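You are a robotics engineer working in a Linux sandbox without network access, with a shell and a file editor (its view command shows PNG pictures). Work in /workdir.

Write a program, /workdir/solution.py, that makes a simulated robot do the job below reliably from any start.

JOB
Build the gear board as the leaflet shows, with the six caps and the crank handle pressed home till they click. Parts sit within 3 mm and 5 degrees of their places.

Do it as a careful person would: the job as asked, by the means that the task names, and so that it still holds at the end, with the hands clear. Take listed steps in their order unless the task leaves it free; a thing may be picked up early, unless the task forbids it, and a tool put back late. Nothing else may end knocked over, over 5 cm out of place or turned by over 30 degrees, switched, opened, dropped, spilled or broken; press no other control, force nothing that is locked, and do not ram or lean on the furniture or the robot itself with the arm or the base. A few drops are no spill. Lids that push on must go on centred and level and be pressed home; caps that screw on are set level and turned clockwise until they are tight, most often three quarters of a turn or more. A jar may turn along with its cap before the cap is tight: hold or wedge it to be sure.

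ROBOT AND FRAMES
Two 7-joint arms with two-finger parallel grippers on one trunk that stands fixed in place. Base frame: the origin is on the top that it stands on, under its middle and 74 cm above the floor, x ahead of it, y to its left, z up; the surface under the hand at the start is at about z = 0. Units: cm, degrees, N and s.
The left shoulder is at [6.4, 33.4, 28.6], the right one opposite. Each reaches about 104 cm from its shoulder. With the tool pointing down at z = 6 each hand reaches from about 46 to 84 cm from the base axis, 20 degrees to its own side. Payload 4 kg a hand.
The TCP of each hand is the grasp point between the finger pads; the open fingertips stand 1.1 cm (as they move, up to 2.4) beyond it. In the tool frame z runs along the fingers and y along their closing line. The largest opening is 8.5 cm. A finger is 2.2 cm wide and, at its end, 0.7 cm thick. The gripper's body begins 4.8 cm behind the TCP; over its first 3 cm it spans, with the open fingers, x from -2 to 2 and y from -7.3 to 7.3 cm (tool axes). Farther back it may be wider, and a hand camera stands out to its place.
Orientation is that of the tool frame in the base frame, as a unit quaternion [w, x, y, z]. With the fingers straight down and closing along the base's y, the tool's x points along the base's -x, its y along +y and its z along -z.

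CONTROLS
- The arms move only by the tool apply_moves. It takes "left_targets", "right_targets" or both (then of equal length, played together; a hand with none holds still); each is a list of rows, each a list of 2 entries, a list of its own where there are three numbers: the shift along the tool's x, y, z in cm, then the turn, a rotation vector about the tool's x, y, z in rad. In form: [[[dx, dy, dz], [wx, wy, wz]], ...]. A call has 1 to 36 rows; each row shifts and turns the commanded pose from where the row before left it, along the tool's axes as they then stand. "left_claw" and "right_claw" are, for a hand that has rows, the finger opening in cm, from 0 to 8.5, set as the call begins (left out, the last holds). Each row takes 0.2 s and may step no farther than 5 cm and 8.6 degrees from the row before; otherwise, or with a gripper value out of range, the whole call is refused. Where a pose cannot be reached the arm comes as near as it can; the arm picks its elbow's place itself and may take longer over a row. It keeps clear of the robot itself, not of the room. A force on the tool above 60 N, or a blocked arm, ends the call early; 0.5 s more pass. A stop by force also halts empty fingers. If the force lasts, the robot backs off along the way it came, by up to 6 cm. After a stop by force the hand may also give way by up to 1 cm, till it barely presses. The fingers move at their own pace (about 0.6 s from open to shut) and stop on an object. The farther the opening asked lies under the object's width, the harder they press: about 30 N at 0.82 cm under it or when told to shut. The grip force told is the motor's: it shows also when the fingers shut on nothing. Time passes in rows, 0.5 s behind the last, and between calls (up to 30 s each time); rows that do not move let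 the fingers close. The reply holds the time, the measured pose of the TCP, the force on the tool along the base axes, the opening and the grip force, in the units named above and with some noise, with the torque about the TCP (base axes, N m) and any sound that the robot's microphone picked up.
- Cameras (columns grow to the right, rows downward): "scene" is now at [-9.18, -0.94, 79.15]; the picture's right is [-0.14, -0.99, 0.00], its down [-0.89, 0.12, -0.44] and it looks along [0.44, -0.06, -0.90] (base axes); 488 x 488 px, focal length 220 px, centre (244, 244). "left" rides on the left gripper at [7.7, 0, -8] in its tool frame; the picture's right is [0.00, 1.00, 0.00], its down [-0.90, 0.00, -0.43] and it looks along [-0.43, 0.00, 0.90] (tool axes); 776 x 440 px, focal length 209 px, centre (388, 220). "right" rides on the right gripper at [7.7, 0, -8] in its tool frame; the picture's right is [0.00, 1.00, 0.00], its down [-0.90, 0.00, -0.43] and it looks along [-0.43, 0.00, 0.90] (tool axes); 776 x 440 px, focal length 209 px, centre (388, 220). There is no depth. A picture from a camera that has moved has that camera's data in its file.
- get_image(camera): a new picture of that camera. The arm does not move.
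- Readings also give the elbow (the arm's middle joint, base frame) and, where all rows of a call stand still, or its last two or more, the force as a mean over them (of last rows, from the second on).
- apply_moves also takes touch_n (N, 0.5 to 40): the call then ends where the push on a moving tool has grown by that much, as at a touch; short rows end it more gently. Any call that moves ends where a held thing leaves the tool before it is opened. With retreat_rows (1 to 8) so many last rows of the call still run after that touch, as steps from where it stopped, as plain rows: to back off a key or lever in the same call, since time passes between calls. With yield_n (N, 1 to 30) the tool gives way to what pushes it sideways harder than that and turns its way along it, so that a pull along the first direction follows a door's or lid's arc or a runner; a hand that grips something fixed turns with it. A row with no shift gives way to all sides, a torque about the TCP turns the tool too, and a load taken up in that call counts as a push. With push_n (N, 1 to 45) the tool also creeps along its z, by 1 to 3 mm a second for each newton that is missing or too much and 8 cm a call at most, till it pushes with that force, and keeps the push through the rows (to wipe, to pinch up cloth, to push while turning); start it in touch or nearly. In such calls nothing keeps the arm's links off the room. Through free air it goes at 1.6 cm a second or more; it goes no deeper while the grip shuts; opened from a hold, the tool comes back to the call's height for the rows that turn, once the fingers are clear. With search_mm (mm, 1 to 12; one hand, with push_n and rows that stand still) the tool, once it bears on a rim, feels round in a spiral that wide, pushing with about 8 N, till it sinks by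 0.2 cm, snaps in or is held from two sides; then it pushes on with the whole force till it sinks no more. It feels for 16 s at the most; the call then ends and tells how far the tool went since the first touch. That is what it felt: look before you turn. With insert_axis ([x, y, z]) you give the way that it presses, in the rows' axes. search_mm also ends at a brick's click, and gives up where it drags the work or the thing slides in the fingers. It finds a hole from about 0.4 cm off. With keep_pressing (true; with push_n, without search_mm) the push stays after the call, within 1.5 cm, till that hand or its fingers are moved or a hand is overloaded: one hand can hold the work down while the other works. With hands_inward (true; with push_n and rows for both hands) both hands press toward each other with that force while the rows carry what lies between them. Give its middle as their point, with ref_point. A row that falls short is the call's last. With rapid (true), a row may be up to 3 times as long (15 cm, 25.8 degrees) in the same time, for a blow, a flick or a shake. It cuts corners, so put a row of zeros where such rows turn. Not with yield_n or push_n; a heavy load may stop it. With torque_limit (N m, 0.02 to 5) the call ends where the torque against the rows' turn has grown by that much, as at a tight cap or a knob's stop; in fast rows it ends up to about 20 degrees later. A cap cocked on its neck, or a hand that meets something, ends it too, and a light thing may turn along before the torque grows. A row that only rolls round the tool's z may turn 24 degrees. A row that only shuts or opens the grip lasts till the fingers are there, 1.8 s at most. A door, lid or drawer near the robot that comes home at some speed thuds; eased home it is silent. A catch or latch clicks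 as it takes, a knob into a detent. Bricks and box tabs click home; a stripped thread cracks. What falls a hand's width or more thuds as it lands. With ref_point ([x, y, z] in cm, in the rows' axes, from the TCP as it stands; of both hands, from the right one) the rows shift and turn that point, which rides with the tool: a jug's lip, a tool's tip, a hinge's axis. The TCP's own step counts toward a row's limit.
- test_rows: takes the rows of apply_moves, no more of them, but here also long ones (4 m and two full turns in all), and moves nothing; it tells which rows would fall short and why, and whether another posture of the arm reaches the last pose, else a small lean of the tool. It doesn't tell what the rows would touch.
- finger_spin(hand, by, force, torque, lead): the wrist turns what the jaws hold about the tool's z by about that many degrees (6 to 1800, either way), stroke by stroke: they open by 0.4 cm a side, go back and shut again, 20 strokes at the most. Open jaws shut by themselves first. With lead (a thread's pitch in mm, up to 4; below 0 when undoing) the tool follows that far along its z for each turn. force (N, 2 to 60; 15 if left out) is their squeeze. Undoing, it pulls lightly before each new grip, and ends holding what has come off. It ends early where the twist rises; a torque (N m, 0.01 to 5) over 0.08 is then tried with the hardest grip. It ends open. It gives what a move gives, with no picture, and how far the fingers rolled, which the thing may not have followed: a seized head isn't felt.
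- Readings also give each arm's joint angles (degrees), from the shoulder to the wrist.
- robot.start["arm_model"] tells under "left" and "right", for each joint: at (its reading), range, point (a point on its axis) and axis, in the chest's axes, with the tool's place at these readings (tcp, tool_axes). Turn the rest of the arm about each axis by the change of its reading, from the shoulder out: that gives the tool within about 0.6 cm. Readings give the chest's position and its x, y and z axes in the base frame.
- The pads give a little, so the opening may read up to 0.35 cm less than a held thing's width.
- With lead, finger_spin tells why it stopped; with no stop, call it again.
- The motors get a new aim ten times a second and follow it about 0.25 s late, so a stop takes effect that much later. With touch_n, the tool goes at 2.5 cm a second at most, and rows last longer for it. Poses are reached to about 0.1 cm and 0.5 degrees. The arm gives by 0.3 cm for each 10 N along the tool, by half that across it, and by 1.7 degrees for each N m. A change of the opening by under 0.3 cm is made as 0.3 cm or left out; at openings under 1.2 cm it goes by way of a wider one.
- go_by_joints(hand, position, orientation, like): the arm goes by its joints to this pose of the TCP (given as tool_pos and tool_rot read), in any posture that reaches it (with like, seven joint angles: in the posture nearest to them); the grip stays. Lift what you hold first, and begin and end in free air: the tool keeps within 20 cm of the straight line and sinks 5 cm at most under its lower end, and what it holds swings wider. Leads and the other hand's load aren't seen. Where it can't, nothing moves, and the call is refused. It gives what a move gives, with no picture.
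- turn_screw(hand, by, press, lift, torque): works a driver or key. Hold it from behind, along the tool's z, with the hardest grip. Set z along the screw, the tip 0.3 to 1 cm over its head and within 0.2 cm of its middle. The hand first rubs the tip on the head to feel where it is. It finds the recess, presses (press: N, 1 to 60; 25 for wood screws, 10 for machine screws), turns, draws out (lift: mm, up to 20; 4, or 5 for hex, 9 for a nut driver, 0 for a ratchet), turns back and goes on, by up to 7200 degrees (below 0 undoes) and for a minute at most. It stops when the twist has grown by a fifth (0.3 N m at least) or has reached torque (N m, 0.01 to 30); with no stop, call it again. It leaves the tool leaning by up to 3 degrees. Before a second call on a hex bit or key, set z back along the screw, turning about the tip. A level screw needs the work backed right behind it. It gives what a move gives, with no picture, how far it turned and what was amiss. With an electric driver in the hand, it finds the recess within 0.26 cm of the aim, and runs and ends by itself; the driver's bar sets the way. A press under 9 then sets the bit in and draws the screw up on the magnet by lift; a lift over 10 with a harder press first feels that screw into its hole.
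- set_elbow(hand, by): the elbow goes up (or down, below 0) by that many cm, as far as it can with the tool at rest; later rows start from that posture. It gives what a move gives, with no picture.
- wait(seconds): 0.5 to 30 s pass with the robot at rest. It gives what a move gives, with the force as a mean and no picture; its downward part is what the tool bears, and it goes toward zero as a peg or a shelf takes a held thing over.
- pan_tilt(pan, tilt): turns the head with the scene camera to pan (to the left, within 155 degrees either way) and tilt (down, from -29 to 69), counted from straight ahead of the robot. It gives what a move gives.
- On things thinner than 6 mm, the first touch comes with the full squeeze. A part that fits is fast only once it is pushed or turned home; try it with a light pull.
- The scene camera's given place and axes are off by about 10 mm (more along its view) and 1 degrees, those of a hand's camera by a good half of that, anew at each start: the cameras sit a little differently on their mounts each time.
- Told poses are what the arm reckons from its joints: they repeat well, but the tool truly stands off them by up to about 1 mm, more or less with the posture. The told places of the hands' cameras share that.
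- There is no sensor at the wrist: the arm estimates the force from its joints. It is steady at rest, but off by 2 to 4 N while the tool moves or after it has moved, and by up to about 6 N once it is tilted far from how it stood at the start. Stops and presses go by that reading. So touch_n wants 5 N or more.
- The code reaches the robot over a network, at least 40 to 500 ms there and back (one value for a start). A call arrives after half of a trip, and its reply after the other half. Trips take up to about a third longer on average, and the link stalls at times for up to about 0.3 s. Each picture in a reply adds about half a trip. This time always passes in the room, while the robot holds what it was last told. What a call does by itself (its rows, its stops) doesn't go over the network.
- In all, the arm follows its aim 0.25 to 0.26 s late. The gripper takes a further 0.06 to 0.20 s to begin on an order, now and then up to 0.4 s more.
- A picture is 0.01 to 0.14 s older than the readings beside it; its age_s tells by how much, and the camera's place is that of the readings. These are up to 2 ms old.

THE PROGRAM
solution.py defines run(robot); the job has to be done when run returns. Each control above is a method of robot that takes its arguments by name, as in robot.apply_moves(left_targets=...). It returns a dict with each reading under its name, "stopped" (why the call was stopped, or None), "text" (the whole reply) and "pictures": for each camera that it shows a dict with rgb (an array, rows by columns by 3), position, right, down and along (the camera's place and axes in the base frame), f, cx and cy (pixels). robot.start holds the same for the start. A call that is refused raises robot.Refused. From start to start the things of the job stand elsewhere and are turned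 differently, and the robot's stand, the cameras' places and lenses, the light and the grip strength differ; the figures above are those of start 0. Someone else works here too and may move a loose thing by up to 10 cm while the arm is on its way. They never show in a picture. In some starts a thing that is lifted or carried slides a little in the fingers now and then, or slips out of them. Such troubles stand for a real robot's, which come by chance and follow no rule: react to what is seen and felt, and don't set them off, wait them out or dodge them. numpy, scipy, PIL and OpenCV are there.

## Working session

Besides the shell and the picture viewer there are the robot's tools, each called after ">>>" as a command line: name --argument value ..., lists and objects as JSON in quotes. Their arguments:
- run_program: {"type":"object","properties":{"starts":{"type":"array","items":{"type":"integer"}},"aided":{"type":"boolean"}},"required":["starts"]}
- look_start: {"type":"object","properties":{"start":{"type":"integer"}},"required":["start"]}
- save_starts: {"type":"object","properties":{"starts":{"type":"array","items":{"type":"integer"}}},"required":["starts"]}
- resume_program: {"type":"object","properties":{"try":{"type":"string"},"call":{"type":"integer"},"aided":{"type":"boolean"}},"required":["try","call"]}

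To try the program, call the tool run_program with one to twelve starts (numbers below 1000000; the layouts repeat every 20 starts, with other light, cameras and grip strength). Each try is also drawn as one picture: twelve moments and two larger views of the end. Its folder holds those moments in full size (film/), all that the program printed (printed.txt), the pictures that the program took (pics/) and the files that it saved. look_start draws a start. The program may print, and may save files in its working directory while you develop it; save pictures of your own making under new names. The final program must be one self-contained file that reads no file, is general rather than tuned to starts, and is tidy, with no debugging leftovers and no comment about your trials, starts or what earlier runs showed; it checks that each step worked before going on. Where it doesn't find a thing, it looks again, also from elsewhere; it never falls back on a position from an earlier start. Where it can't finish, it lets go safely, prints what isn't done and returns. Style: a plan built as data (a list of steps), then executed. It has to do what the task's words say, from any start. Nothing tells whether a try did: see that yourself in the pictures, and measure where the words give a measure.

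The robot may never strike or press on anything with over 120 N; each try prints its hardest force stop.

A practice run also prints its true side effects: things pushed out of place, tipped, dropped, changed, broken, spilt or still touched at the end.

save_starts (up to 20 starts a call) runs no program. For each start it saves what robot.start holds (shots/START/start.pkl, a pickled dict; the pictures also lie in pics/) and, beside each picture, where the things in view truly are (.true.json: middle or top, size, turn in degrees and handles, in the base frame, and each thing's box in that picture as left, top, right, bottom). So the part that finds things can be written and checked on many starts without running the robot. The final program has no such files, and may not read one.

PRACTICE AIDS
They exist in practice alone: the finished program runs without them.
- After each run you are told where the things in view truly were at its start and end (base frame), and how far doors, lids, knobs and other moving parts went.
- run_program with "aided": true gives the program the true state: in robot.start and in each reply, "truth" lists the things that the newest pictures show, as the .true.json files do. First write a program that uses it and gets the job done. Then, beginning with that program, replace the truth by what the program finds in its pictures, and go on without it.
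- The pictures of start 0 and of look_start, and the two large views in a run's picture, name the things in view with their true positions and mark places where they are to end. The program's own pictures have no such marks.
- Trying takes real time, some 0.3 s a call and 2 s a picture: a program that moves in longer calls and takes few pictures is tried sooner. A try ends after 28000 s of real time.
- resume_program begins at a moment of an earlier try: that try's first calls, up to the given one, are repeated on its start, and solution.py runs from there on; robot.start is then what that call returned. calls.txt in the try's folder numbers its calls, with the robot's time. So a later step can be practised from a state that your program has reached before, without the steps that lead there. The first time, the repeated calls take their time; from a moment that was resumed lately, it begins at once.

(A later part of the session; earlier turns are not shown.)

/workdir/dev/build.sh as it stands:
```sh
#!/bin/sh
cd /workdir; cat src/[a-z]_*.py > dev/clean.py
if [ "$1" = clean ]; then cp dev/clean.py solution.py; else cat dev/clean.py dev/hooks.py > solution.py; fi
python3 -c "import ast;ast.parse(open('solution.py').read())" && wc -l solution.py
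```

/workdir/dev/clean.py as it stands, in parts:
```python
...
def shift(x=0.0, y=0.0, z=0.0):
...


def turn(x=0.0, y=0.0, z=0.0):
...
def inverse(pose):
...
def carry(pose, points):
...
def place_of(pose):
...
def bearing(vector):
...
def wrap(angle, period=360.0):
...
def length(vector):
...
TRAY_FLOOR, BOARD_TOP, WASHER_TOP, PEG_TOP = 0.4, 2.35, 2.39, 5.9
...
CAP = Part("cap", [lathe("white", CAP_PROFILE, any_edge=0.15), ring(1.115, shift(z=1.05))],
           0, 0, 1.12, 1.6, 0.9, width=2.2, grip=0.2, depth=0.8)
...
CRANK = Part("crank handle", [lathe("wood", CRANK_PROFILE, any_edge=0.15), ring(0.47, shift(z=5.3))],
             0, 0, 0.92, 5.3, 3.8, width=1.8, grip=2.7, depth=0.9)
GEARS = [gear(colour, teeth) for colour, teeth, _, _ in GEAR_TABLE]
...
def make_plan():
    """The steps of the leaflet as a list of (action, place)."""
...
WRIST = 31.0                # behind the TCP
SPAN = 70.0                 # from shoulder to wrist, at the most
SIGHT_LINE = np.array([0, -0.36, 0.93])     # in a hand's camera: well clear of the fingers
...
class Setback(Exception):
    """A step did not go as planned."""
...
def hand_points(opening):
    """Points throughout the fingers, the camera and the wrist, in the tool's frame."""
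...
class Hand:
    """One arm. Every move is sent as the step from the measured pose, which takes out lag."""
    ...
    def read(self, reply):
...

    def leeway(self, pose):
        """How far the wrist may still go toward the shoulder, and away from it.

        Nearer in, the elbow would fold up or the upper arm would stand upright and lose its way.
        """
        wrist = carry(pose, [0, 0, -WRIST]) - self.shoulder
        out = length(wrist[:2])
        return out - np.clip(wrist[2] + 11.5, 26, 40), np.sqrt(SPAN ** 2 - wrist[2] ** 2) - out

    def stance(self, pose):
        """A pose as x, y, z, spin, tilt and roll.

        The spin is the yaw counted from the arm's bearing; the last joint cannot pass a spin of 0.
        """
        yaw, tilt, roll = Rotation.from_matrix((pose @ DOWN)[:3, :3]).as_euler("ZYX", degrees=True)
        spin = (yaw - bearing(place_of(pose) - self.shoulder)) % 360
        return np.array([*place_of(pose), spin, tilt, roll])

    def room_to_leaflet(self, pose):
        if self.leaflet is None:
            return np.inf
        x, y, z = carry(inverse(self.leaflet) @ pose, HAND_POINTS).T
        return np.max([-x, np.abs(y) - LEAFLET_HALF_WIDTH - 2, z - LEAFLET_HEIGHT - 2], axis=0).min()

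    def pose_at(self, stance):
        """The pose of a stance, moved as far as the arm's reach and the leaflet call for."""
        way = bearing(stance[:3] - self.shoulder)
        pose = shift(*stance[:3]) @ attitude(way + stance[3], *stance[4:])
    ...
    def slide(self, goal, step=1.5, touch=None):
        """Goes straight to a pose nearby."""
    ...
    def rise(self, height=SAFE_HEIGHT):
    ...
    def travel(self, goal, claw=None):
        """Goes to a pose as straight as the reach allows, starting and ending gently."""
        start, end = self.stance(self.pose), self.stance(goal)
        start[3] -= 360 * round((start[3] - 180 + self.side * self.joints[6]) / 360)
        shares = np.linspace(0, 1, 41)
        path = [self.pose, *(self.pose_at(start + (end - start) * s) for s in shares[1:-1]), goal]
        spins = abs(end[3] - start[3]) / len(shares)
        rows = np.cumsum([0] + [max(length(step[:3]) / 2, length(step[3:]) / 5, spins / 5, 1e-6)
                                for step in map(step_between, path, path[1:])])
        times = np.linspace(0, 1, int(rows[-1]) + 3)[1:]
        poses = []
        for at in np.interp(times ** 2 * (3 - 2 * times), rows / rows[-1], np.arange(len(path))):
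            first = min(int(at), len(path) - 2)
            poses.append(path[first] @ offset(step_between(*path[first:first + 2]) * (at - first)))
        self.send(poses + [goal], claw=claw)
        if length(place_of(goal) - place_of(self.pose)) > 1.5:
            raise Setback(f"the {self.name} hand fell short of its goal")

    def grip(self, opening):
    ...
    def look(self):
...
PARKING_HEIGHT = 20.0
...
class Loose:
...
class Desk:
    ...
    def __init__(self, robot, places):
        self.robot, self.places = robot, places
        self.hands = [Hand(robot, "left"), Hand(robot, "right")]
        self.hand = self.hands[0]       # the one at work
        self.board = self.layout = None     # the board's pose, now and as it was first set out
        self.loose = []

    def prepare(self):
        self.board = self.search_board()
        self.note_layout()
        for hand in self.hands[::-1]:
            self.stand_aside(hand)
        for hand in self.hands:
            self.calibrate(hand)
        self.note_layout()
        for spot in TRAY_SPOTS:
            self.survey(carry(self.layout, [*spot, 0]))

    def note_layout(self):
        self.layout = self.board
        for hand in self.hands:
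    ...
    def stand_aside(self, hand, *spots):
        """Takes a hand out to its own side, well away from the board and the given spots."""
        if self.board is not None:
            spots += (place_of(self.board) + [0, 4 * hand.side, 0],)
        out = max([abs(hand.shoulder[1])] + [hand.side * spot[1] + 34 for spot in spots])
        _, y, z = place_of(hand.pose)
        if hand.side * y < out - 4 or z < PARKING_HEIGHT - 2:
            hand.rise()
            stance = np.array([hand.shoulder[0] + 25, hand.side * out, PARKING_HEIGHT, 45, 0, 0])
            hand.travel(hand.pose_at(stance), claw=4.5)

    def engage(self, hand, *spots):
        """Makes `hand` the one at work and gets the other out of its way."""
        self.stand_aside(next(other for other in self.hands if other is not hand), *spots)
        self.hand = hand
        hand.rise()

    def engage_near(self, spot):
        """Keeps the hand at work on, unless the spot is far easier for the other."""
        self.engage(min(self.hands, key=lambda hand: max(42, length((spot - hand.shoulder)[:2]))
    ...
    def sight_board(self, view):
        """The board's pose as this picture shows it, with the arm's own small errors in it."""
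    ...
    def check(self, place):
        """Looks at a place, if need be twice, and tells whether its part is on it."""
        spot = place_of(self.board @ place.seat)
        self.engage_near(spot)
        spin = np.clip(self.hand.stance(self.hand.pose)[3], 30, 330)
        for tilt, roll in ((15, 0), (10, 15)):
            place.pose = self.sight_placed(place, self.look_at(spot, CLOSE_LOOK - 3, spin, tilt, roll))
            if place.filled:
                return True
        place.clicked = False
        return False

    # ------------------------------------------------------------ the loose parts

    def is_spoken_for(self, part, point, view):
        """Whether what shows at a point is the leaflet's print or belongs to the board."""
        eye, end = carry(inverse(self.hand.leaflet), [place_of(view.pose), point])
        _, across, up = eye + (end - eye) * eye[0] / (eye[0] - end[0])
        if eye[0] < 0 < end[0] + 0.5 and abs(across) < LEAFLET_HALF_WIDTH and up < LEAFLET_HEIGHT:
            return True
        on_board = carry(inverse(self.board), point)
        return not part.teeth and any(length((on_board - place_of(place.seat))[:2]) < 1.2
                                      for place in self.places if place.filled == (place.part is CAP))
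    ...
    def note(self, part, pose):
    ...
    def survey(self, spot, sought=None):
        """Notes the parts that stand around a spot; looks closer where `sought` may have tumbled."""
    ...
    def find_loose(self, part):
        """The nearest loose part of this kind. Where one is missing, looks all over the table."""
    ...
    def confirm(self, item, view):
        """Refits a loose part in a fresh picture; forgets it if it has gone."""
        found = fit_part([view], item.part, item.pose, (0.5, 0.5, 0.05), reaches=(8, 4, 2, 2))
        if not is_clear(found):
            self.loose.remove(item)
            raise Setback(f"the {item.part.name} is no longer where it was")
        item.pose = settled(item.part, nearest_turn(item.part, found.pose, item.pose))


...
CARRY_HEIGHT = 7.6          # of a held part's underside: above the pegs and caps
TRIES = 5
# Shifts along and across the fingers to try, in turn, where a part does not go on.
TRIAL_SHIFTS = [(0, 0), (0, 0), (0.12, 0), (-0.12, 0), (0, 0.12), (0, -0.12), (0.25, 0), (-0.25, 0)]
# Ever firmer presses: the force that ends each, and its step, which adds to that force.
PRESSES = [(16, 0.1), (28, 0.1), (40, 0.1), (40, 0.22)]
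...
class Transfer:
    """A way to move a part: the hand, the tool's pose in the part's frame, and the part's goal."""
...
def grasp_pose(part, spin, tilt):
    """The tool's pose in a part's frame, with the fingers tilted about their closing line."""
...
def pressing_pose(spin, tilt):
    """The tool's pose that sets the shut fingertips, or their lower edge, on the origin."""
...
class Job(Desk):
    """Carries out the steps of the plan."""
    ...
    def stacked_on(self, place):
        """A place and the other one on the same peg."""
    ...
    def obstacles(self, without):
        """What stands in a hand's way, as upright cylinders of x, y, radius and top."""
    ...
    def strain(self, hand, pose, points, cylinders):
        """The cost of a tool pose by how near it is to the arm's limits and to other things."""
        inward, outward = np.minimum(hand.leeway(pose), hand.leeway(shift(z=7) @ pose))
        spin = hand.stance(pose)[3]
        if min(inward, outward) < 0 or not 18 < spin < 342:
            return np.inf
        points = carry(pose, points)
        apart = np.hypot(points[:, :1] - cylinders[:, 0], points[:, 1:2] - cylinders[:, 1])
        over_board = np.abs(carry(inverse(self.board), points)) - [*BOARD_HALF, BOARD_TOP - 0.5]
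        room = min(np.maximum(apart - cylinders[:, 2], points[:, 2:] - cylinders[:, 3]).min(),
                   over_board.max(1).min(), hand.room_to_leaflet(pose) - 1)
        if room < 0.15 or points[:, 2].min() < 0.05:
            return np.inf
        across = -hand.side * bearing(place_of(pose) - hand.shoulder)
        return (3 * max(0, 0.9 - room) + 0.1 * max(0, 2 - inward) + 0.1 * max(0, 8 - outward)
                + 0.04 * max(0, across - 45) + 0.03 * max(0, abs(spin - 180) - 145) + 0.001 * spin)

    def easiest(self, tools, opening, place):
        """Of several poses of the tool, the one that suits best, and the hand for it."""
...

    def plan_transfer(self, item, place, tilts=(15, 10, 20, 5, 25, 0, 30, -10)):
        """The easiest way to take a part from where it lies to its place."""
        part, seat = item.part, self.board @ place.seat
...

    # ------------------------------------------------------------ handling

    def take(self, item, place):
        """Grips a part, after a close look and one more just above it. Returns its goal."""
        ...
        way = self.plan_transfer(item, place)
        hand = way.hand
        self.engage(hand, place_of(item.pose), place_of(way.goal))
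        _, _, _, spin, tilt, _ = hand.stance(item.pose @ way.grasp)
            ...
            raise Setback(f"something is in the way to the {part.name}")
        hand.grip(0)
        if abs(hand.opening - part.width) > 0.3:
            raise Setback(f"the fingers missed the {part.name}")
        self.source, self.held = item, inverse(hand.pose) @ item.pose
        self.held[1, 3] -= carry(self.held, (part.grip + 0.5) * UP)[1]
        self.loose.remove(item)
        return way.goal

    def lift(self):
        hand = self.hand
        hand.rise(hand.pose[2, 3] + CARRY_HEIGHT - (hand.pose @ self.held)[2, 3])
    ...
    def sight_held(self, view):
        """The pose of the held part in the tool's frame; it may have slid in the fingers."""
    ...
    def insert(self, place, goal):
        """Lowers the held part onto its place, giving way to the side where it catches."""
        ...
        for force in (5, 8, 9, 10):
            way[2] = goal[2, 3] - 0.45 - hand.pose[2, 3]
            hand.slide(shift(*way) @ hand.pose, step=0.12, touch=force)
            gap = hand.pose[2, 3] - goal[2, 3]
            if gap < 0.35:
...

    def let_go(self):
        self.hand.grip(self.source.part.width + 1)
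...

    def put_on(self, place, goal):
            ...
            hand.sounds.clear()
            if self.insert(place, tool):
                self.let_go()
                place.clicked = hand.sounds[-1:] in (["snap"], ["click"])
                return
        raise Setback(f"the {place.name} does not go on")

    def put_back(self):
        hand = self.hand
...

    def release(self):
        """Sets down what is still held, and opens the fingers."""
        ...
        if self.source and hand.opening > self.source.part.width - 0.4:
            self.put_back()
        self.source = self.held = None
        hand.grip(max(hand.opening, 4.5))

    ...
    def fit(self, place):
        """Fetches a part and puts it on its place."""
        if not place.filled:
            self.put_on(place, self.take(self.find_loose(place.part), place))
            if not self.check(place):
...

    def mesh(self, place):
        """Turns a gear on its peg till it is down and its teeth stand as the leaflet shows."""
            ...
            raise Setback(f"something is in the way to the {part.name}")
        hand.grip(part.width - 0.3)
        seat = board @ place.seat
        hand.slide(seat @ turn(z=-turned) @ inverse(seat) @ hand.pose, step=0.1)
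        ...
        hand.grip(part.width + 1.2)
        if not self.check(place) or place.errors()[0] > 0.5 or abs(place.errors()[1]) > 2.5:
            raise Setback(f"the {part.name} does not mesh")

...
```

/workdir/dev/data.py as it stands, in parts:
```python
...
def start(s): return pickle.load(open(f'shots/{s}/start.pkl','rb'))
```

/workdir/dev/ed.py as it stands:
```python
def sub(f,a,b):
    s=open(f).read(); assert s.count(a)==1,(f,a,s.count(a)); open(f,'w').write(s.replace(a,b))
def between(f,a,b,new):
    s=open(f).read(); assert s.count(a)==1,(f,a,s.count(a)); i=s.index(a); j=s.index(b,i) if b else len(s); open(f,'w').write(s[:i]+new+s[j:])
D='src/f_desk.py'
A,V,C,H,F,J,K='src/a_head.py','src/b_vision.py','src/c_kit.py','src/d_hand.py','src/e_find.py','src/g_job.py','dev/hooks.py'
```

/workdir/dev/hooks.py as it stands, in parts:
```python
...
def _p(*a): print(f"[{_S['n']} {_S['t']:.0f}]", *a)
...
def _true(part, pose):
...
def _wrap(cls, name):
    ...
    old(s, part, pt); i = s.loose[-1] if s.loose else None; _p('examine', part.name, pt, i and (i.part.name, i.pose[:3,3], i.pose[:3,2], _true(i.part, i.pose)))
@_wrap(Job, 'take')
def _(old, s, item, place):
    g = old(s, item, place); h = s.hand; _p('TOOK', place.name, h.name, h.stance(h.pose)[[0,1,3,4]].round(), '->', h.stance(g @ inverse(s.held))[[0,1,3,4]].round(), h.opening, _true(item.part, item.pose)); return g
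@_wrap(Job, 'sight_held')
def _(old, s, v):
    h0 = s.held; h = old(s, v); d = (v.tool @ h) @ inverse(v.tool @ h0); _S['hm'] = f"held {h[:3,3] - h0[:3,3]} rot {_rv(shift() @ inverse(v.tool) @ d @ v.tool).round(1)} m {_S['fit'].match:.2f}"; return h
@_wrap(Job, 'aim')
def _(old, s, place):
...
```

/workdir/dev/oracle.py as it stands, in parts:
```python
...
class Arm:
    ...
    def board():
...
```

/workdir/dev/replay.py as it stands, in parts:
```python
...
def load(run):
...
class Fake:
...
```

```bash
cd /workdir && python3 - <<'E'
import sys; sys.path.insert(0,'dev')
from replay import *
from clean import *
np.set_printoptions(precision=0,suppress=True,linewidth=200)
L=load('011_start5'); F=Fake(L,999); h=Hand(F,'right')
for i in list(range(152,188)):
    n,kw,r=L[i]
    if 'right_targets' in kw:
        h.read(r); print(i,len(kw['right_targets']),h.stance(h.pose),h.joints,np.array(r['right_elbow']),'cam',place_of(h.pose@h.mount),'wrist',carry(h.pose,[0,0,-31]))
E
```

```text
152 3 [ 23. -37.   4.  59.  25.  -0.] [  29.   36.   25.  140.    3.   27. -143.] [ 28. -22.  63.] cam [ 21. -40.  15.] wrist [ 33. -28.  32.]
153 6 [ 23. -37.  11.  59.  25.  -0.] [  35.   22.   31.  137.    8.   44. -145.] [ 19. -25.  68.] cam [ 21. -40.  22.] wrist [ 33. -28.  39.]
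154 36 [ 41. -23.  11. 211.  25.  -0.] [ 30.  21.  37. 139. 100. -32. -56.] [ 20. -26.  68.] cam [ 43. -20.  22.] wrist [ 32. -33.  39.]
155 32 [ 26. -19.  12. 339.  25.   0.] [ 39.  28.  16. 119. 166. -60.   0.] [ 22. -21.  66.] cam [ 23. -20.  22.] wrist [ 39. -16.  40.]
156 2 [ 26. -19.  11. 339.  25.   0.] [ 39.  29.  16. 119. 166. -59.   0.] [ 22. -21.  65.] cam [ 23. -20.  22.] wrist [ 39. -16.  39.]
158 3 [ 26. -19.  11. 339.  25.   0.] [ 39.  30.  16. 119. 166. -58.   1.] [ 23. -20.  65.] cam [ 23. -20.  21.] wrist [ 39. -16.  39.]
159 3 [ 26. -19.  10. 339.  26.   0.] [ 38.  30.  16. 119. 165. -58.   1.] [ 23. -20.  65.] cam [ 23. -20.  21.] wrist [ 39. -16.  38.]
160 2 [ 26. -19.  10. 339.  26.   1.] [ 38.  31.  16. 120. 165. -57.   2.] [ 23. -20.  65.] cam [ 23. -20.  21.] wrist [ 39. -16.  38.]
161 36 [ 26. -19.   6. 339.  26.   1.] [ 37.  36.  15. 121. 163. -51.   4.] [ 26. -19.  63.] cam [ 23. -20.  17.] wrist [ 39. -16.  34.]
162 3 [ 26. -19.   6. 339.  26.   1.] [ 37.  36.  15. 121. 163. -51.   4.] [ 26. -19.  63.] cam [ 23. -20.  17.] wrist [ 39. -16.  34.]
163 5 [ 26. -19.  11. 339.  26.   1.] [ 39.  28.  17. 119. 166. -60.   1.] [ 22. -21.  66.] cam [ 23. -20.  22.] wrist [ 39. -16.  39.]
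164 6 [ 34. -18.  11. 338.  15.   0.] [ 38.  28.  20. 114. 164. -55.  -3.] [ 22. -21.  66.] cam [ 29. -19.  21.] wrist [ 42. -18.  41.]
167 36 [ 17.  14.  11. 152.  19.   0.] [ 124.   41.   60.  114.  130.  -34. -168.] [-9. -9. 60.] cam [20. 18. 22.] wrist [10.  7. 41.]
168 9 [ 17.  14.  11. 152.  19.   0.] [ 123.   41.   60.  114.  130.  -34. -168.] [-9. -9. 60.] cam [20. 18. 22.] wrist [10.  7. 41.]
169 3 [ 17.  14.  11. 152.  19.   0.] [ 123.   41.   60.  114.  130.  -34. -168.] [-9. -9. 60.] cam [20. 18. 22.] wrist [10.  7. 41.]
170 3 [ 17.  14.  11. 151.  19.   0.] [ 124.   41.   60.  113.  130.  -34. -168.] [-9. -9. 60.] cam [20. 18. 22.] wrist [10.  7. 41.]
171 22 [ 21. -24.  12. 146. -20.  -0.] [  73.   35.   78.  138.  143.  -63. -148.] [ 14. -10.  63.] cam [ 30. -24.  17.] wrist [ 31. -24.  41.]
173 6 [ 19. -22.  12. 137. -10.  15.] [ 104.   50.   97.  137.  143.  -69. -161.] [-1. -1. 55.] cam [ 28. -20.  19.] wrist [ 24. -14.  42.]
175 23 [ 17. -16.  14. 120.  -9.  11.] [  99.   87.  131.  132.  138. -116. -133.] [ 1.  9. 30.] cam [ 26. -15.  21.] wrist [ 22. -10.  44.]
176 3 [ 17. -16.  14. 120.  -9.  11.] [  99.   87.  131.  132.  138. -116. -133.] [ 1.  9. 30.] cam [ 26. -15.  21.] wrist [ 22. -10.  44.]
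177 3 [ 17. -16.  14. 120.  -9.  11.] [  99.   87.  131.  132.  138. -116. -133.] [ 1.  9. 30.] cam [ 26. -15.  21.] wrist [ 22. -10.  44.]
178 14 [ 18. -16.  14. 120.  -7.  10.] [  98.   88.  134.  133.  138. -117. -132.] [ 2.  9. 29.] cam [ 26. -15.  21.] wrist [ 22. -10.  44.]
179 3 [ 18. -16.  14. 120.  -7.  10.] [  98.   88.  134.  133.  138. -117. -132.] [ 2.  9. 29.] cam [ 26. -15.  21.] wrist [ 22. -10.  44.]
180 3 [ 18. -16.  14. 120.  -7.  10.] [  98.   88.  134.  133.  138. -117. -132.] [ 2.  9. 29.] cam [ 26. -15.  21.] wrist [ 22. -10.  44.]
181 14 [ 18. -16.  14. 120.  -7.  10.] [  98.   88.  134.  133.  138. -117. -132.] [ 2.  9. 29.] cam [ 26. -15.  21.] wrist [ 22. -10.  44.]
182 3 [ 18. -16.  14. 120.  -7.  10.] [  98.   88.  134.  133.  138. -117. -132.] [ 2.  9. 29.] cam [ 26. -15.  21.] wrist [ 22. -10.  44.]
183 3 [ 18. -16.  14. 120.  -7.  10.] [  98.   88.  134.  133.  138. -117. -132.] [ 2.  9. 29.] cam [ 26. -15.  21.] wrist [ 22. -10.  44.]
184 14 [ 18. -16.  14. 120.  -7.  10.] [  98.   88.  134.  133.  138. -117. -132.] [ 2.  9. 29.] cam [ 26. -15.  21.] wrist [ 22. -10.  44.]
185 3 [ 18. -16.  14. 120.  -7.  10.] [  98.   88.  134.  133.  138. -117. -132.] [ 2.  9. 29.] cam [ 26. -15.  21.] wrist [ 22. -10.  44.]
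186 3 [ 18. -16.  14. 120.  -7.  10.] [  98.   88.  134.  133.  138. -117. -132.] [ 2.  9. 29.] cam [ 26. -15.  21.] wrist [ 22. -10.  44.]
187 36 [ 33. -32.  17.  87.  -4.   6.] [  45.   80.  129.  126.  130. -118. -176.] [37. -5. 35.] cam [ 34. -40.  24.] wrist [ 36. -34.  47.]
```

View /workdir/runs/011_start5/film.png

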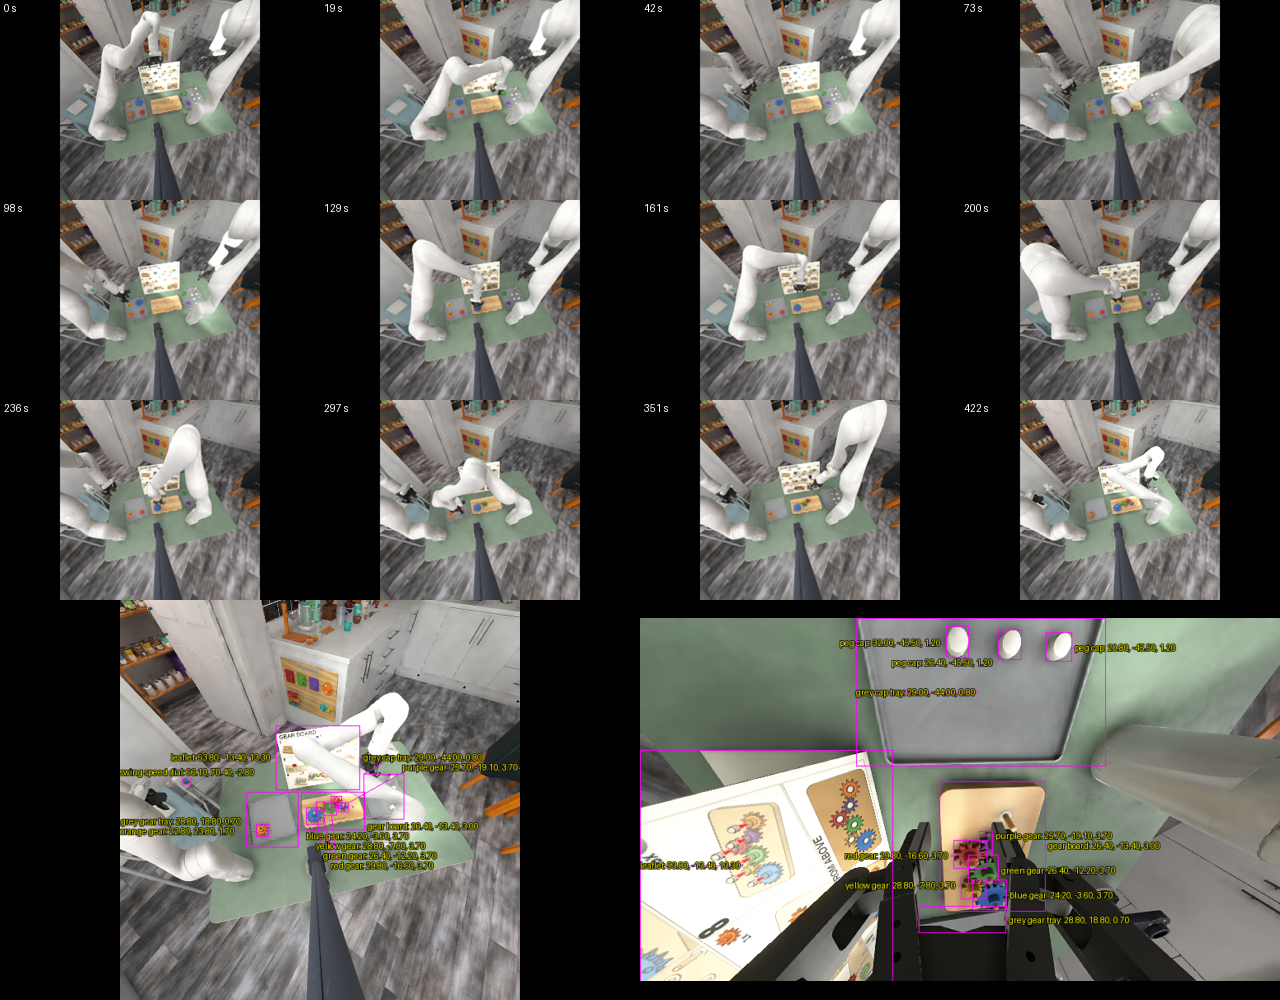

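```bash
cd /workdir && python3 - <<'E'
import sys; sys.path.insert(0,'dev')
from replay import *
from clean import *
np.set_printoptions(precision=2,suppress=True,linewidth=200)
L=load('011_start5'); F=Fake(L,999); h=Hand(F,'left')
for i in list(range(83,107)):
    n,kw,r=L[i]
    if 'left_targets' in kw:
        h.read(r); t=[(t['centre'],t['yaw'],t['tilt']) for t in r.get('truth',[]) if t['name'] in('yellow gear',)]
        print(i,len(kw['left_targets']),h.stance(h.pose),round(bearing(h.pose[:3,1]),1),h.joints.round(),r['left_ft_force'],r['left_width'],r['left_gripper_force'],t)
E
```

```text
83 3 [35.23 25.45  4.26 50.89 14.82 -0.21] 126.5 [ -2.  35.  -8. 123. -10.  34. 147.] [1.0, -0.3, -0.2] 2.48 30.5 [([35.1, 25.3, 1.7], -42.0, 0)]
84 6 [35.2  25.38 11.5  51.03 14.82 -0.21] 126.5 [ -0.  25.  -6. 120. -10.  47. 146.] [-1.0, 0.8, -0.5] 2.48 30.5 [([35.1, 25.3, 8.9], -42.0, 0)]
85 29 [ 28.65  -7.54  11.31 188.88  14.7   -0.26] -141.9 [ 82.  29.  26. 115. -24.  26.  12.] [-0.9, -0.2, 1.2] 2.48 30.5 [([28.7, -7.7, 8.8], 50.0, 0)]
86 2 [ 28.63  -7.5   11.19 188.88  14.7   -0.26] -141.9 [ 82.  29.  26. 115. -24.  26.  12.] [-1.2, 0.7, 0.8] 2.48 31.0 [([28.7, -7.6, 8.6], 50.0, 0)]
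88 3 [ 28.73  -7.55  10.82 187.72  14.95  -0.66] -142.8 [ 81.  29.  26. 116. -24.  24.  13.] [0.4, 0.6, 0.5] 2.48 30.8 [([28.8, -7.7, 8.3], 49.0, 0)]
89 3 [ 28.65  -7.58  10.47 188.07  15.37  -0.31] -142.7 [ 80.  29.  24. 116. -25.  23.  14.] [1.0, 0.7, 1.4] 2.48 31.6 [([28.8, -7.7, 7.9], 49.0, 1)]
90 2 [ 28.64  -7.63  10.21 188.06  15.06   0.09] -142.8 [ 80.  30.  24. 116. -25.  23.  14.] [-0.4, -1.0, 0.2] 2.48 30.6 [([28.7, -7.8, 7.7], 49.0, 0)]
91 36 [ 28.73  -7.62   6.25 188.05  15.01   0.  ] -142.7 [ 75.  34.  18. 118. -28.  16.  18.] [-2.0, 1.4, 2.7] 2.39 30.7 [([28.8, -7.7, 3.7], 56.0, 0)]
92 1 [ 28.73  -7.62   6.25 187.95  15.01  -0.01] -142.8 [ 75.  34.  18. 118. -28.  16.  18.] [-2.0, 1.5, 2.7] 2.39 31.0 [([28.8, -7.7, 3.7], 56.0, 0)]
93 3 [ 28.73  -7.62   6.11 188.05  15.01   0.  ] -142.7 [ 75.  34.  17. 118. -28.  16.  18.] [-1.1, 0.8, -0.7] 3.52 0.0 [([28.8, -7.7, 3.7], 56.0, 0)]
94 5 [ 28.66  -7.62  11.53 188.14  15.06   0.11] -142.7 [ 82.  28.  27. 115. -25.  26.  15.] [-0.8, 1.0, 0.0] 3.52 0.0 [([28.8, -7.7, 3.7], 56.0, 0)]
95 7 [ 23.51  -1.23  11.56 190.1   15.06   0.09] -142.8 [ 87.  21.  28. 130. -23.  18.  12.] [1.3, 0.6, 0.2] 3.52 0.0 [([28.8, -7.7, 3.7], 56.0, 0)]
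97 31 [39.8  33.02 20.22 44.99 -0.39  0.34] 135.0 [ 18.  12.  22. 115.  -5.  54. 140.] [-0.1, 0.6, -0.7] 4.53 0.0 [([28.8, -7.7, 3.7], 56.0, 0)]
```

```bash
cd /workdir && python3 - <<'E'
import sys; sys.path.insert(0,'dev')
from replay import *
from clean import *
import collections
D=collections.defaultdict(list)
for run in sorted(glob.glob('runs/0*')):
    try: L=pickle.load(open(run+'/log.pkl','rb'))
    except: continue
    for n,kw,r in L:
        for hn in('left','right'):
            if hn+'_targets' in kw and r[hn+'_gripper_force']>15 and r[hn+'_width']>1:
                w,x,y,z=r[hn+'_tool_rot']; R=Rotation.from_quat([x,y,z,w]).as_matrix()
                for t in r.get('truth',[]):
                    if t['name'].endswith(' gear') and length(np.array(t['centre'])-r[hn+'_tool_pos'])<3.5:
                        D[t['name']].append((round((bearing(R[:,1])-t['yaw'])%180),r[hn+'_width']))
for k,v in D.items():
    s=collections.defaultdict(list)
    for a,w in v: s[a].append(w)
    print(k,' '.join(f"{a}:{np.mean(w):.2f}" for a,w in sorted(s.items())))
E
```

```text
blue gear 5:2.52 6:2.52 65:2.52 66:2.52 77:2.52 78:2.52 113:2.52 114:2.52
yellow gear 11:2.48 42:2.52 44:2.49 45:2.49 49:2.49 51:2.44 90:2.41 161:2.39 163:2.44 164:2.44 168:2.48 169:2.47
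green gear 16:2.44 108:2.52 120:2.48 123:2.45 134:2.48 135:2.48 150:2.52 151:2.52
red gear 54:2.41 114:2.52 115:2.52 172:2.52 173:2.52 174:2.52
purple gear 10:2.49 11:2.49 36:2.52 37:2.52 76:2.53 77:2.53 117:2.47 118:2.47
orange gear 30:2.52 35:2.52 123:2.45 124:2.45 171:2.52 172:2.52 177:2.52
```

```bash
cd /workdir && cp -r src /tmp/src_011 && python3 - <<'E'
import sys; sys.path.insert(0,'dev')
from ed import *
sub(H,"SPAN = 70.0 ","UPPER_ARM, FOREARM = 42.1, 31.4\nSPAN = 70.0 ")
between(H,"    def leeway(","    def stance(",'''    def leeway(self, pose):
        """How far the wrist may still go toward the shoulder, and away from it.

        Nearer in, the elbow would fold up, or the arm would lose its posture because the upper arm
        stands upright or the hand lies in line with the forearm.
        """
        wrist = carry(pose, [0, 0, -WRIST]) - self.shoulder
        out, span = length(wrist[:2]), length(wrist)
        at_wrist = np.arccos(np.clip((FOREARM ** 2 + span ** 2 - UPPER_ARM ** 2) / (2 * FOREARM * span), -1, 1))
        forearm = bearing([out, wrist[2]]) - np.degrees(at_wrist)
        bend = forearm - bearing([pose[2, 2], -pose[:2, 2] @ wrist[:2] / out]) % 360 + 270
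        return (min(out - np.clip(wrist[2] + 11.5, 26, 40), (bend - 20) / 1.6),
                np.sqrt(SPAN ** 2 - wrist[2] ** 2) - out)

    def is_twisted(self):
        """Whether the arm has left its plain posture, with the elbow up and the wrist bent down."""
        _, shoulder, upper_arm, _, forearm, wrist, _ = self.joints
        return min(shoulder, wrist) < 0 or max(abs(upper_arm), abs(forearm)) > 95

    def untwist(self, goal):
        """Goes by the joints to a pose with the fingers down, and into the plain posture."""
        x, y, z, w = Rotation.from_matrix(goal[:3, :3]).as_quat()
        plain = [-self.side * bearing(place_of(goal) - self.shoulder), 15, 0, 120, 0, 45, self.side * 135]
        self.read(self.robot.go_by_joints(hand=self.name, position=place_of(goal).tolist(),
                                          orientation=[w, x, y, z], like=np.array(plain).tolist()))

''')
between(H,"        shares = np.linspace(0, 1, 41)","        rows = np.cumsum",'''        shares = np.linspace(0, 1, 41)[:, None]
        stances = start + (end - start) * shares
        stances[:, 4:] *= 1 - min(1, abs(end[3] - start[3]) / 150) * np.sin(np.pi * shares)
        path = [self.pose, *map(self.pose_at, stances[1:-1]), goal]
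        spins = abs(end[3] - start[3]) / len(shares)
''')
between(D,"        _, y, z = place_of(hand.pose)\n","    def engage(self",'''        parking = hand.pose_at(np.array([hand.shoulder[0] + 25, hand.side * out, PARKING_HEIGHT, 45, 0, 0]))
        _, y, z = place_of(hand.pose)
        if hand.is_twisted():
            hand.rise(PARKING_HEIGHT)
            hand.untwist(parking)
        elif hand.side * y < out - 4 or z < PARKING_HEIGHT - 2:
            hand.rise()
            hand.travel(parking, claw=4.5)

''')
sub(D,"""        self.hand = hand
        hand.rise()
""","""        self.hand = hand
        hand.rise()
        if hand.is_twisted():
            self.stand_aside(hand)
""")
sub(D,"        self.loose = []\n","        self.loose = []\n        self.rests = []     # spots on the trays where a part was seen to stand\n")
sub(D,"""            self.survey(carry(self.layout, [*spot, 0]))
""","""            self.survey(carry(self.layout, [*spot, 0]))
        self.rests = [shift(*place_of(item.pose)) for item in self.loose
                      if item.part.teeth and item.pose[2, 3] == TRAY_FLOOR]
""")
sub(J,"""        across = -hand.side * bearing(place_of(pose) - hand.shoulder)
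""","")
sub(J,"""        if min(inward, outward) < 0 or not 18 < spin < 342:
""","""        across = -hand.side * bearing(carry(pose, [0, 0, -WRIST]) - hand.shoulder)
        if min(inward, outward) < 0 or not 18 < spin < 342 or across > 78:
""")
sub(J,"+ 0.04 * max(0, across - 45) + 0.03 * max(0, abs(spin - 180) - 145) + 0.001 * spin)","""+ 0.02 * max(0, across - 45) + 0.15 * max(0, across - 66)
                + 0.03 * max(0, abs(spin - 180) - 145) + 0.002 * spin)""")
between(J,"    def plan_transfer(","    # ------------------------------------------------------------ handling",'''    def plan_transfer(self, item, seat, period, around):
        """The easiest way to take a part to a seat, on which it may be turned by `period`."""
        part = item.part
        spins = np.arange(0, 359.9, part.period / max(1, round(part.period / 12)) or 12)
        apart = spins[:, None] - spins
        barred = np.where(np.abs(wrap(apart, period or spins[1])) < 0.1, 0, np.inf)
        at_source, at_seat = hand_points(part.width + 2), hand_points(part.width + 1)
        ways = [Transfer(np.inf, None, None, None)]
        for hand, tilt in itertools.product(self.hands, GRIP_TILTS):
            grasps = [grasp_pose(part, spin, tilt) for spin in spins]
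            take = np.array([self.strain(hand, item.pose @ g, at_source, around) for g in grasps])
            if np.isfinite(take).any():
                put = np.array([self.strain(hand, seat @ g, at_seat, around) for g in grasps])
                costs = take[:, None] + put + barred + 0.02 * abs(tilt - 15) + 0.2 * (hand is not self.hand)
                first, last = np.unravel_index(costs.argmin(), costs.shape)
                ways.append(Transfer(costs[first, last], hand, grasps[first],
                                     seat @ turn(z=-apart[first, last])))
        return min(ways, key=lambda way: way.cost)

    def plan_route(self, item, place):
        """The way to a place or, where that is awkward, to a handier spot on a tray.

        Also tells whether it is the former.
        """
        part, seat = item.part, self.board @ place.seat
        around = self.obstacles([item] + self.stacked_on(place))
        direct = self.plan_transfer(item, seat, part.period, around)
        routes = [(direct.cost, direct, True)]
        if direct.cost > RELAY_COST + 0.8 and part is not CRANK:
            for rest in self.rests:
                room = np.hypot(*(around[:, :2] - rest[:2, 3]).T) - around[:, 2]
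                if room.min() > part.radius + 0.5:
                    first = self.plan_transfer(item, rest, 0, around)
                    second = self.plan_transfer(Loose(part, rest), seat, 0, around)
                    routes.append((first.cost + second.cost + RELAY_COST, first, False))
        cost, way, is_direct = min(routes, key=lambda route: route[0])
        if not np.isfinite(cost):
            raise Setback(f"neither hand can take the {part.name} to its place")
        return way, is_direct

''')
sub(J,"TRIES = 5\n","TRIES = 5\nGRIP_TILTS = (15, 10, 20, 5, 25, 0, 30, -10)\nRELAY_COST = 1.0            # of setting a part down and gripping it anew, as `strain` counts\n")
between(J,"    def take(","        hand = way.hand\n",'''    def take(self, item, way):
        """Grips a part, after a close look and one more just above it."""
        part = item.part
''')
sub(J,"        self.loose.remove(item)\n        return way.goal\n","        self.loose.remove(item)\n")
between(J,"    def put_back(","    def release(",'''    def set_down(self, pose):
        """Carries the held part to a pose on the table or a tray, and lets it go there."""
        hand, item = self.hand, self.source
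        self.lift()
        tool = pose @ inverse(self.held)
        hand.travel(shift(z=CARRY_HEIGHT - pose[2, 3]) @ tool)
        hand.slide(shift(z=1.2) @ tool, step=0.5, touch=8)
        hand.slide(shift(z=-0.6) @ tool, step=0.12, touch=5)
        self.note(item.part, hand.pose @ self.held)
        self.let_go()

''')
sub(J,"            self.put_back()\n","            self.set_down(self.source.pose)\n")
between(J,"        if not place.filled:\n            self.put_on","    def mesh(",'''        if place.filled:
            return
        for _ in range(3):
            item = self.find_loose(place.part)
            way, is_direct = self.plan_route(item, place)
            self.take(item, way)
            if is_direct:
                self.put_on(place, way.goal)
                break
            self.set_down(way.goal)
            self.survey(place_of(way.goal), place.part)
        if not self.check(place):
            raise Setback(f"the {place.name} is not on its seat")

''')
sub(J,"""            if self.insert(place, tool):
""","""            if self.insert(place, tool):
                if part.teeth:
                    self.turn_true(place)
""")
sub(J,"    def let_go(",'''    def turn_true(self, place):
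        """Turns the held gear on its peg till its teeth stand as the leaflet shows."""
        for _ in range(3):
            view = self.hand.look()
            self.held = self.sight_held(view)
            seat = self.sight_board(view) @ place.seat
            turned = wrap(bearing((inverse(seat) @ view.tool @ self.held)[:3, 0]), place.part.period)
            if abs(turned) < 1.2:
                return
            self.hand.slide(seat @ turn(z=-turned) @ inverse(seat) @ self.hand.pose, step=0.1)

    def let_go(''')
between(J,"        hand.grip(part.width - 0.3)\n","        if not self.check(place) or place",'''        hand.grip(0)
        self.source = Loose(part, board @ found)
        self.held = inverse(hand.pose) @ self.source.pose
        try:
            self.turn_true(place)
            if raised > 0.5:
                hand.slide(shift(z=-raised - 0.3) @ hand.pose, step=0.12, touch=5)
        finally:
            self.let_go()
''')
sub(J,"""            way[2] = goal[2, 3] - 0.45 - hand.pose[2, 3]
            hand.slide(shift(*way) @ hand.pose, step=0.12, touch=force)
""","""            way[2] = goal[2, 3] - 0.45 - hand.pose[2, 3]
            hand.slide(shift(*way) @ hand.pose, step=0.135, touch=force)
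""")
between(K,"@_wrap(Job, 'take')","@_wrap(Job, 'sight_held')","""@_wrap(Job, 'take')
def _(old, s, item, way):
    old(s, item, way); h = s.hand; _p('TOOK', item.part.name, h.name, round(way.cost, 1), h.stance(h.pose)[[0,1,3,4]].round(), '->', h.stance(way.goal @ inverse(s.held))[[0,1,3,4]].round(), h.opening, _true(item.part, item.pose))
@_wrap(Hand, 'untwist')
def _(old, s, g):
    j = s.joints; old(s, g); _p('UNTWIST', s.name, j.round(), s.joints.round())
""")
E
dev/build.sh; cat > dev/t3.py <<'E'
import sys; sys.path.insert(0,'dev')
from replay import *
from clean import *
import time
np.set_printoptions(precision=0,suppress=True,linewidth=200)
# planner dry run on the true layouts
for s in map(int,sys.argv[1:]):
    S=pickle.load(open(f'shots/{s}/start.pkl','rb'))
    class R: start=S
    T=json.load(open(glob.glob(f'shots/{s}/pics/*scene.true.json')[0])); T=T['things'] if isinstance(T,dict) else T
    plan=make_plan(); j=Job(R,plan); P={p.name:p for p in GEARS+[CRANK]}; P['peg cap']=CAP
    for t in T:
        if t['name']=='gear board': j.board=shift(*t['centre'][:2])
        if t['name'] in P: p=P[t['name']]; j.loose.append(Loose(p,shift(*t['centre'][:2],0.6 if p is CRANK else 0.4)@turn(z=t['yaw'])))
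    j.note_layout(); j.rests=[shift(*place_of(i.pose)) for i in j.loose if i.part.teeth]; print('start',s,place_of(j.board),len(j.loose)); t0=time.time(); out=[]
    for pl in j.places:
        for _ in range(3):
            k=[i for i in j.loose if i.part is pl.part]
            if not k: break
            it=min(k,key=lambda i:length(place_of(i.pose-j.board))); w,d=j.plan_route(it,pl); h=j.hand=w.hand
            a,b=h.stance(it.pose@w.grasp),h.stance(w.goal@w.grasp)
            out.append(f"{pl.part.name[:3]}{'' if d else '*'} {h.name[0]} {w.cost:.1f} {a[3]:.0f}>{b[3]:.0f}/{a[4]:.0f}")
            if d: j.loose.remove(it); break
            it.pose=w.goal
        pl.pose=pl.seat
    print('  ',' | '.join(out),round(time.time()-t0))
    j.engage=lambda h,*a:setattr(j,'hand',h); out=[]
    for pl in j.places[6:]:
        top=j.board@pl.seat@shift(z=pl.part.height); j.hand=j.hands[1]
        h,tool=j.easiest([(0.03*tilt+0.5*(tilt>0),top@pressing_pose(spin,tilt)) for spin in range(0,360,15) for tilt in (0,10,15,20,25,30)],0,pl); out.append(f"{h.name[0]}{h.stance(tool)[3:5]}")
    print('   press',*out)
E
python3 dev/t3.py 0 1 2 3 5 7 2>&1 | tail -30
```

```text
1400 solution.py
start 0 [ 30. -10.   0.] 13
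   blu l 0.9 97>23/15 | yel l 0.7 60>25/20 | gre r 0.5 45>38/15 | red l 0.9 44>162/15 | pur l 1.1 130>90/30 | ora l 0.7 50>111/25 | cap r 0.7 40>39/15 | cap r 0.5 45>36/20 | cap r 0.3 36>38/15 | cap r 0.2 39>36/15 | cap r 0.2 34>35/15 | cap r 0.2 35>42/15 | cra r 0.8 43>290/15 2
   press r[79. 10.] r[42. -0.] r[45. -0.] r[39. -0.] l[34.  0.] r[46. 15.] r[35. -0.]
start 1 [ 26. -20.   0.] 13
   blu l 0.7 110>33/15 | yel l 0.7 33>35/20 | gre r 0.4 51>35/15 | red r 0.9 256>81/20 | pur r 0.2 39>34/15 | ora r 1.0 254>37/25 | cap r 0.5 40>33/15 | cap r 0.2 49>33/15 | cap r 0.2 34>38/15 | cap r 0.1 36>38/15 | cap r 0.3 44>41/20 | cap r 0.4 65>41/25 | cra r 0.7 35>295/15 2
   press r[85. 10.] l[35.  0.] r[42. 15.] r[39. 15.] r[41. 20.] r[39. 25.] r[40. 10.]
start 2 [30. 11.  0.] 13
   blu l 0.7 97>30/25 | yel l 1.1 37>328/15 | gre l 0.3 68>64/15 | red l 0.8 64>36/30 | pur l 0.5 70>63/15 | ora l 0.3 40>110/15 | cap l 0.5 87>40/15 | cap l 0.5 94>43/15 | cap l 0.6 68>52/15 | cap l 0.7 113>42/15 | cap l 0.8 108>38/15 | cap l 0.8 106>68/15 | cra l 1.0 140>21/20 2
   press r[37. -0.] r[43. -0.] l[41. -0.] r[49. -0.] r[46. -0.] r[48. -0.] r[39. -0.]
start 3 [ 23. -17.   0.] 13
   blu l 1.1 98>24/20 | yel l 0.6 75>37/20 | gre r 0.6 61>38/15 | red r 1.1 251>70/15 | pur r 0.9 35>20/30 | ora r 1.2 240>44/30 | cap r 0.6 40>264/15 | cap r 0.6 51>35/20 | cap r 0.4 56>38/15 | cap r 0.2 37>39/15 | cap r 0.3 35>39/20 | cap r 0.7 64>50/25 | cra r 0.8 34>285/15 2
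   press r[76. 10.] l[37.  0.] r[30. 15.] r[43. 15.] r[43. 25.] r[39. 30.] r[284.  15.]
start 5 [ 26. -13.   0.] 13
   blu l 1.0 103>29/30 | yel l 0.6 68>31/20 | gre r 0.6 53>38/15 | red l 1.0 41>47/15 | pur l 1.4 134>95/30 | ora l 0.8 42>127/20 | cap r 0.8 52>38/15 | cap r 0.5 37>36/20 | cap r 0.3 46>38/15 | cap r 0.2 39>37/15 | cap r 0.1 36>37/15 | cap r 0.3 44>45/20 | cra r 0.8 39>288/15 2
   press r[78. 10.] r[42. -0.] l[36.  0.] l[34.  0.] r[40. 15.] r[34. 20.] r[48. -0.]
start 7 [ 30. -10.   0.] 13
   blu l 0.5 104>34/15 | yel l 0.7 56>25/20 | gre r 0.5 46>38/15 | red l 0.8 36>162/15 | pur l 1.1 131>90/30 | ora l 0.6 44>111/15 | cap r 0.7 41>39/15 | cap r 0.3 38>36/15 | cap r 0.5 46>38/20 | cap r 0.2 40>36/15 | cap r 0.1 35>35/15 | cap r 0.2 35>42/15 | cra r 0.8 43>290/15 2
   press r[79. 10.] r[42. -0.] r[45. -0.] r[39. -0.] l[34.  0.] r[46. 15.] r[35. -0.]
```

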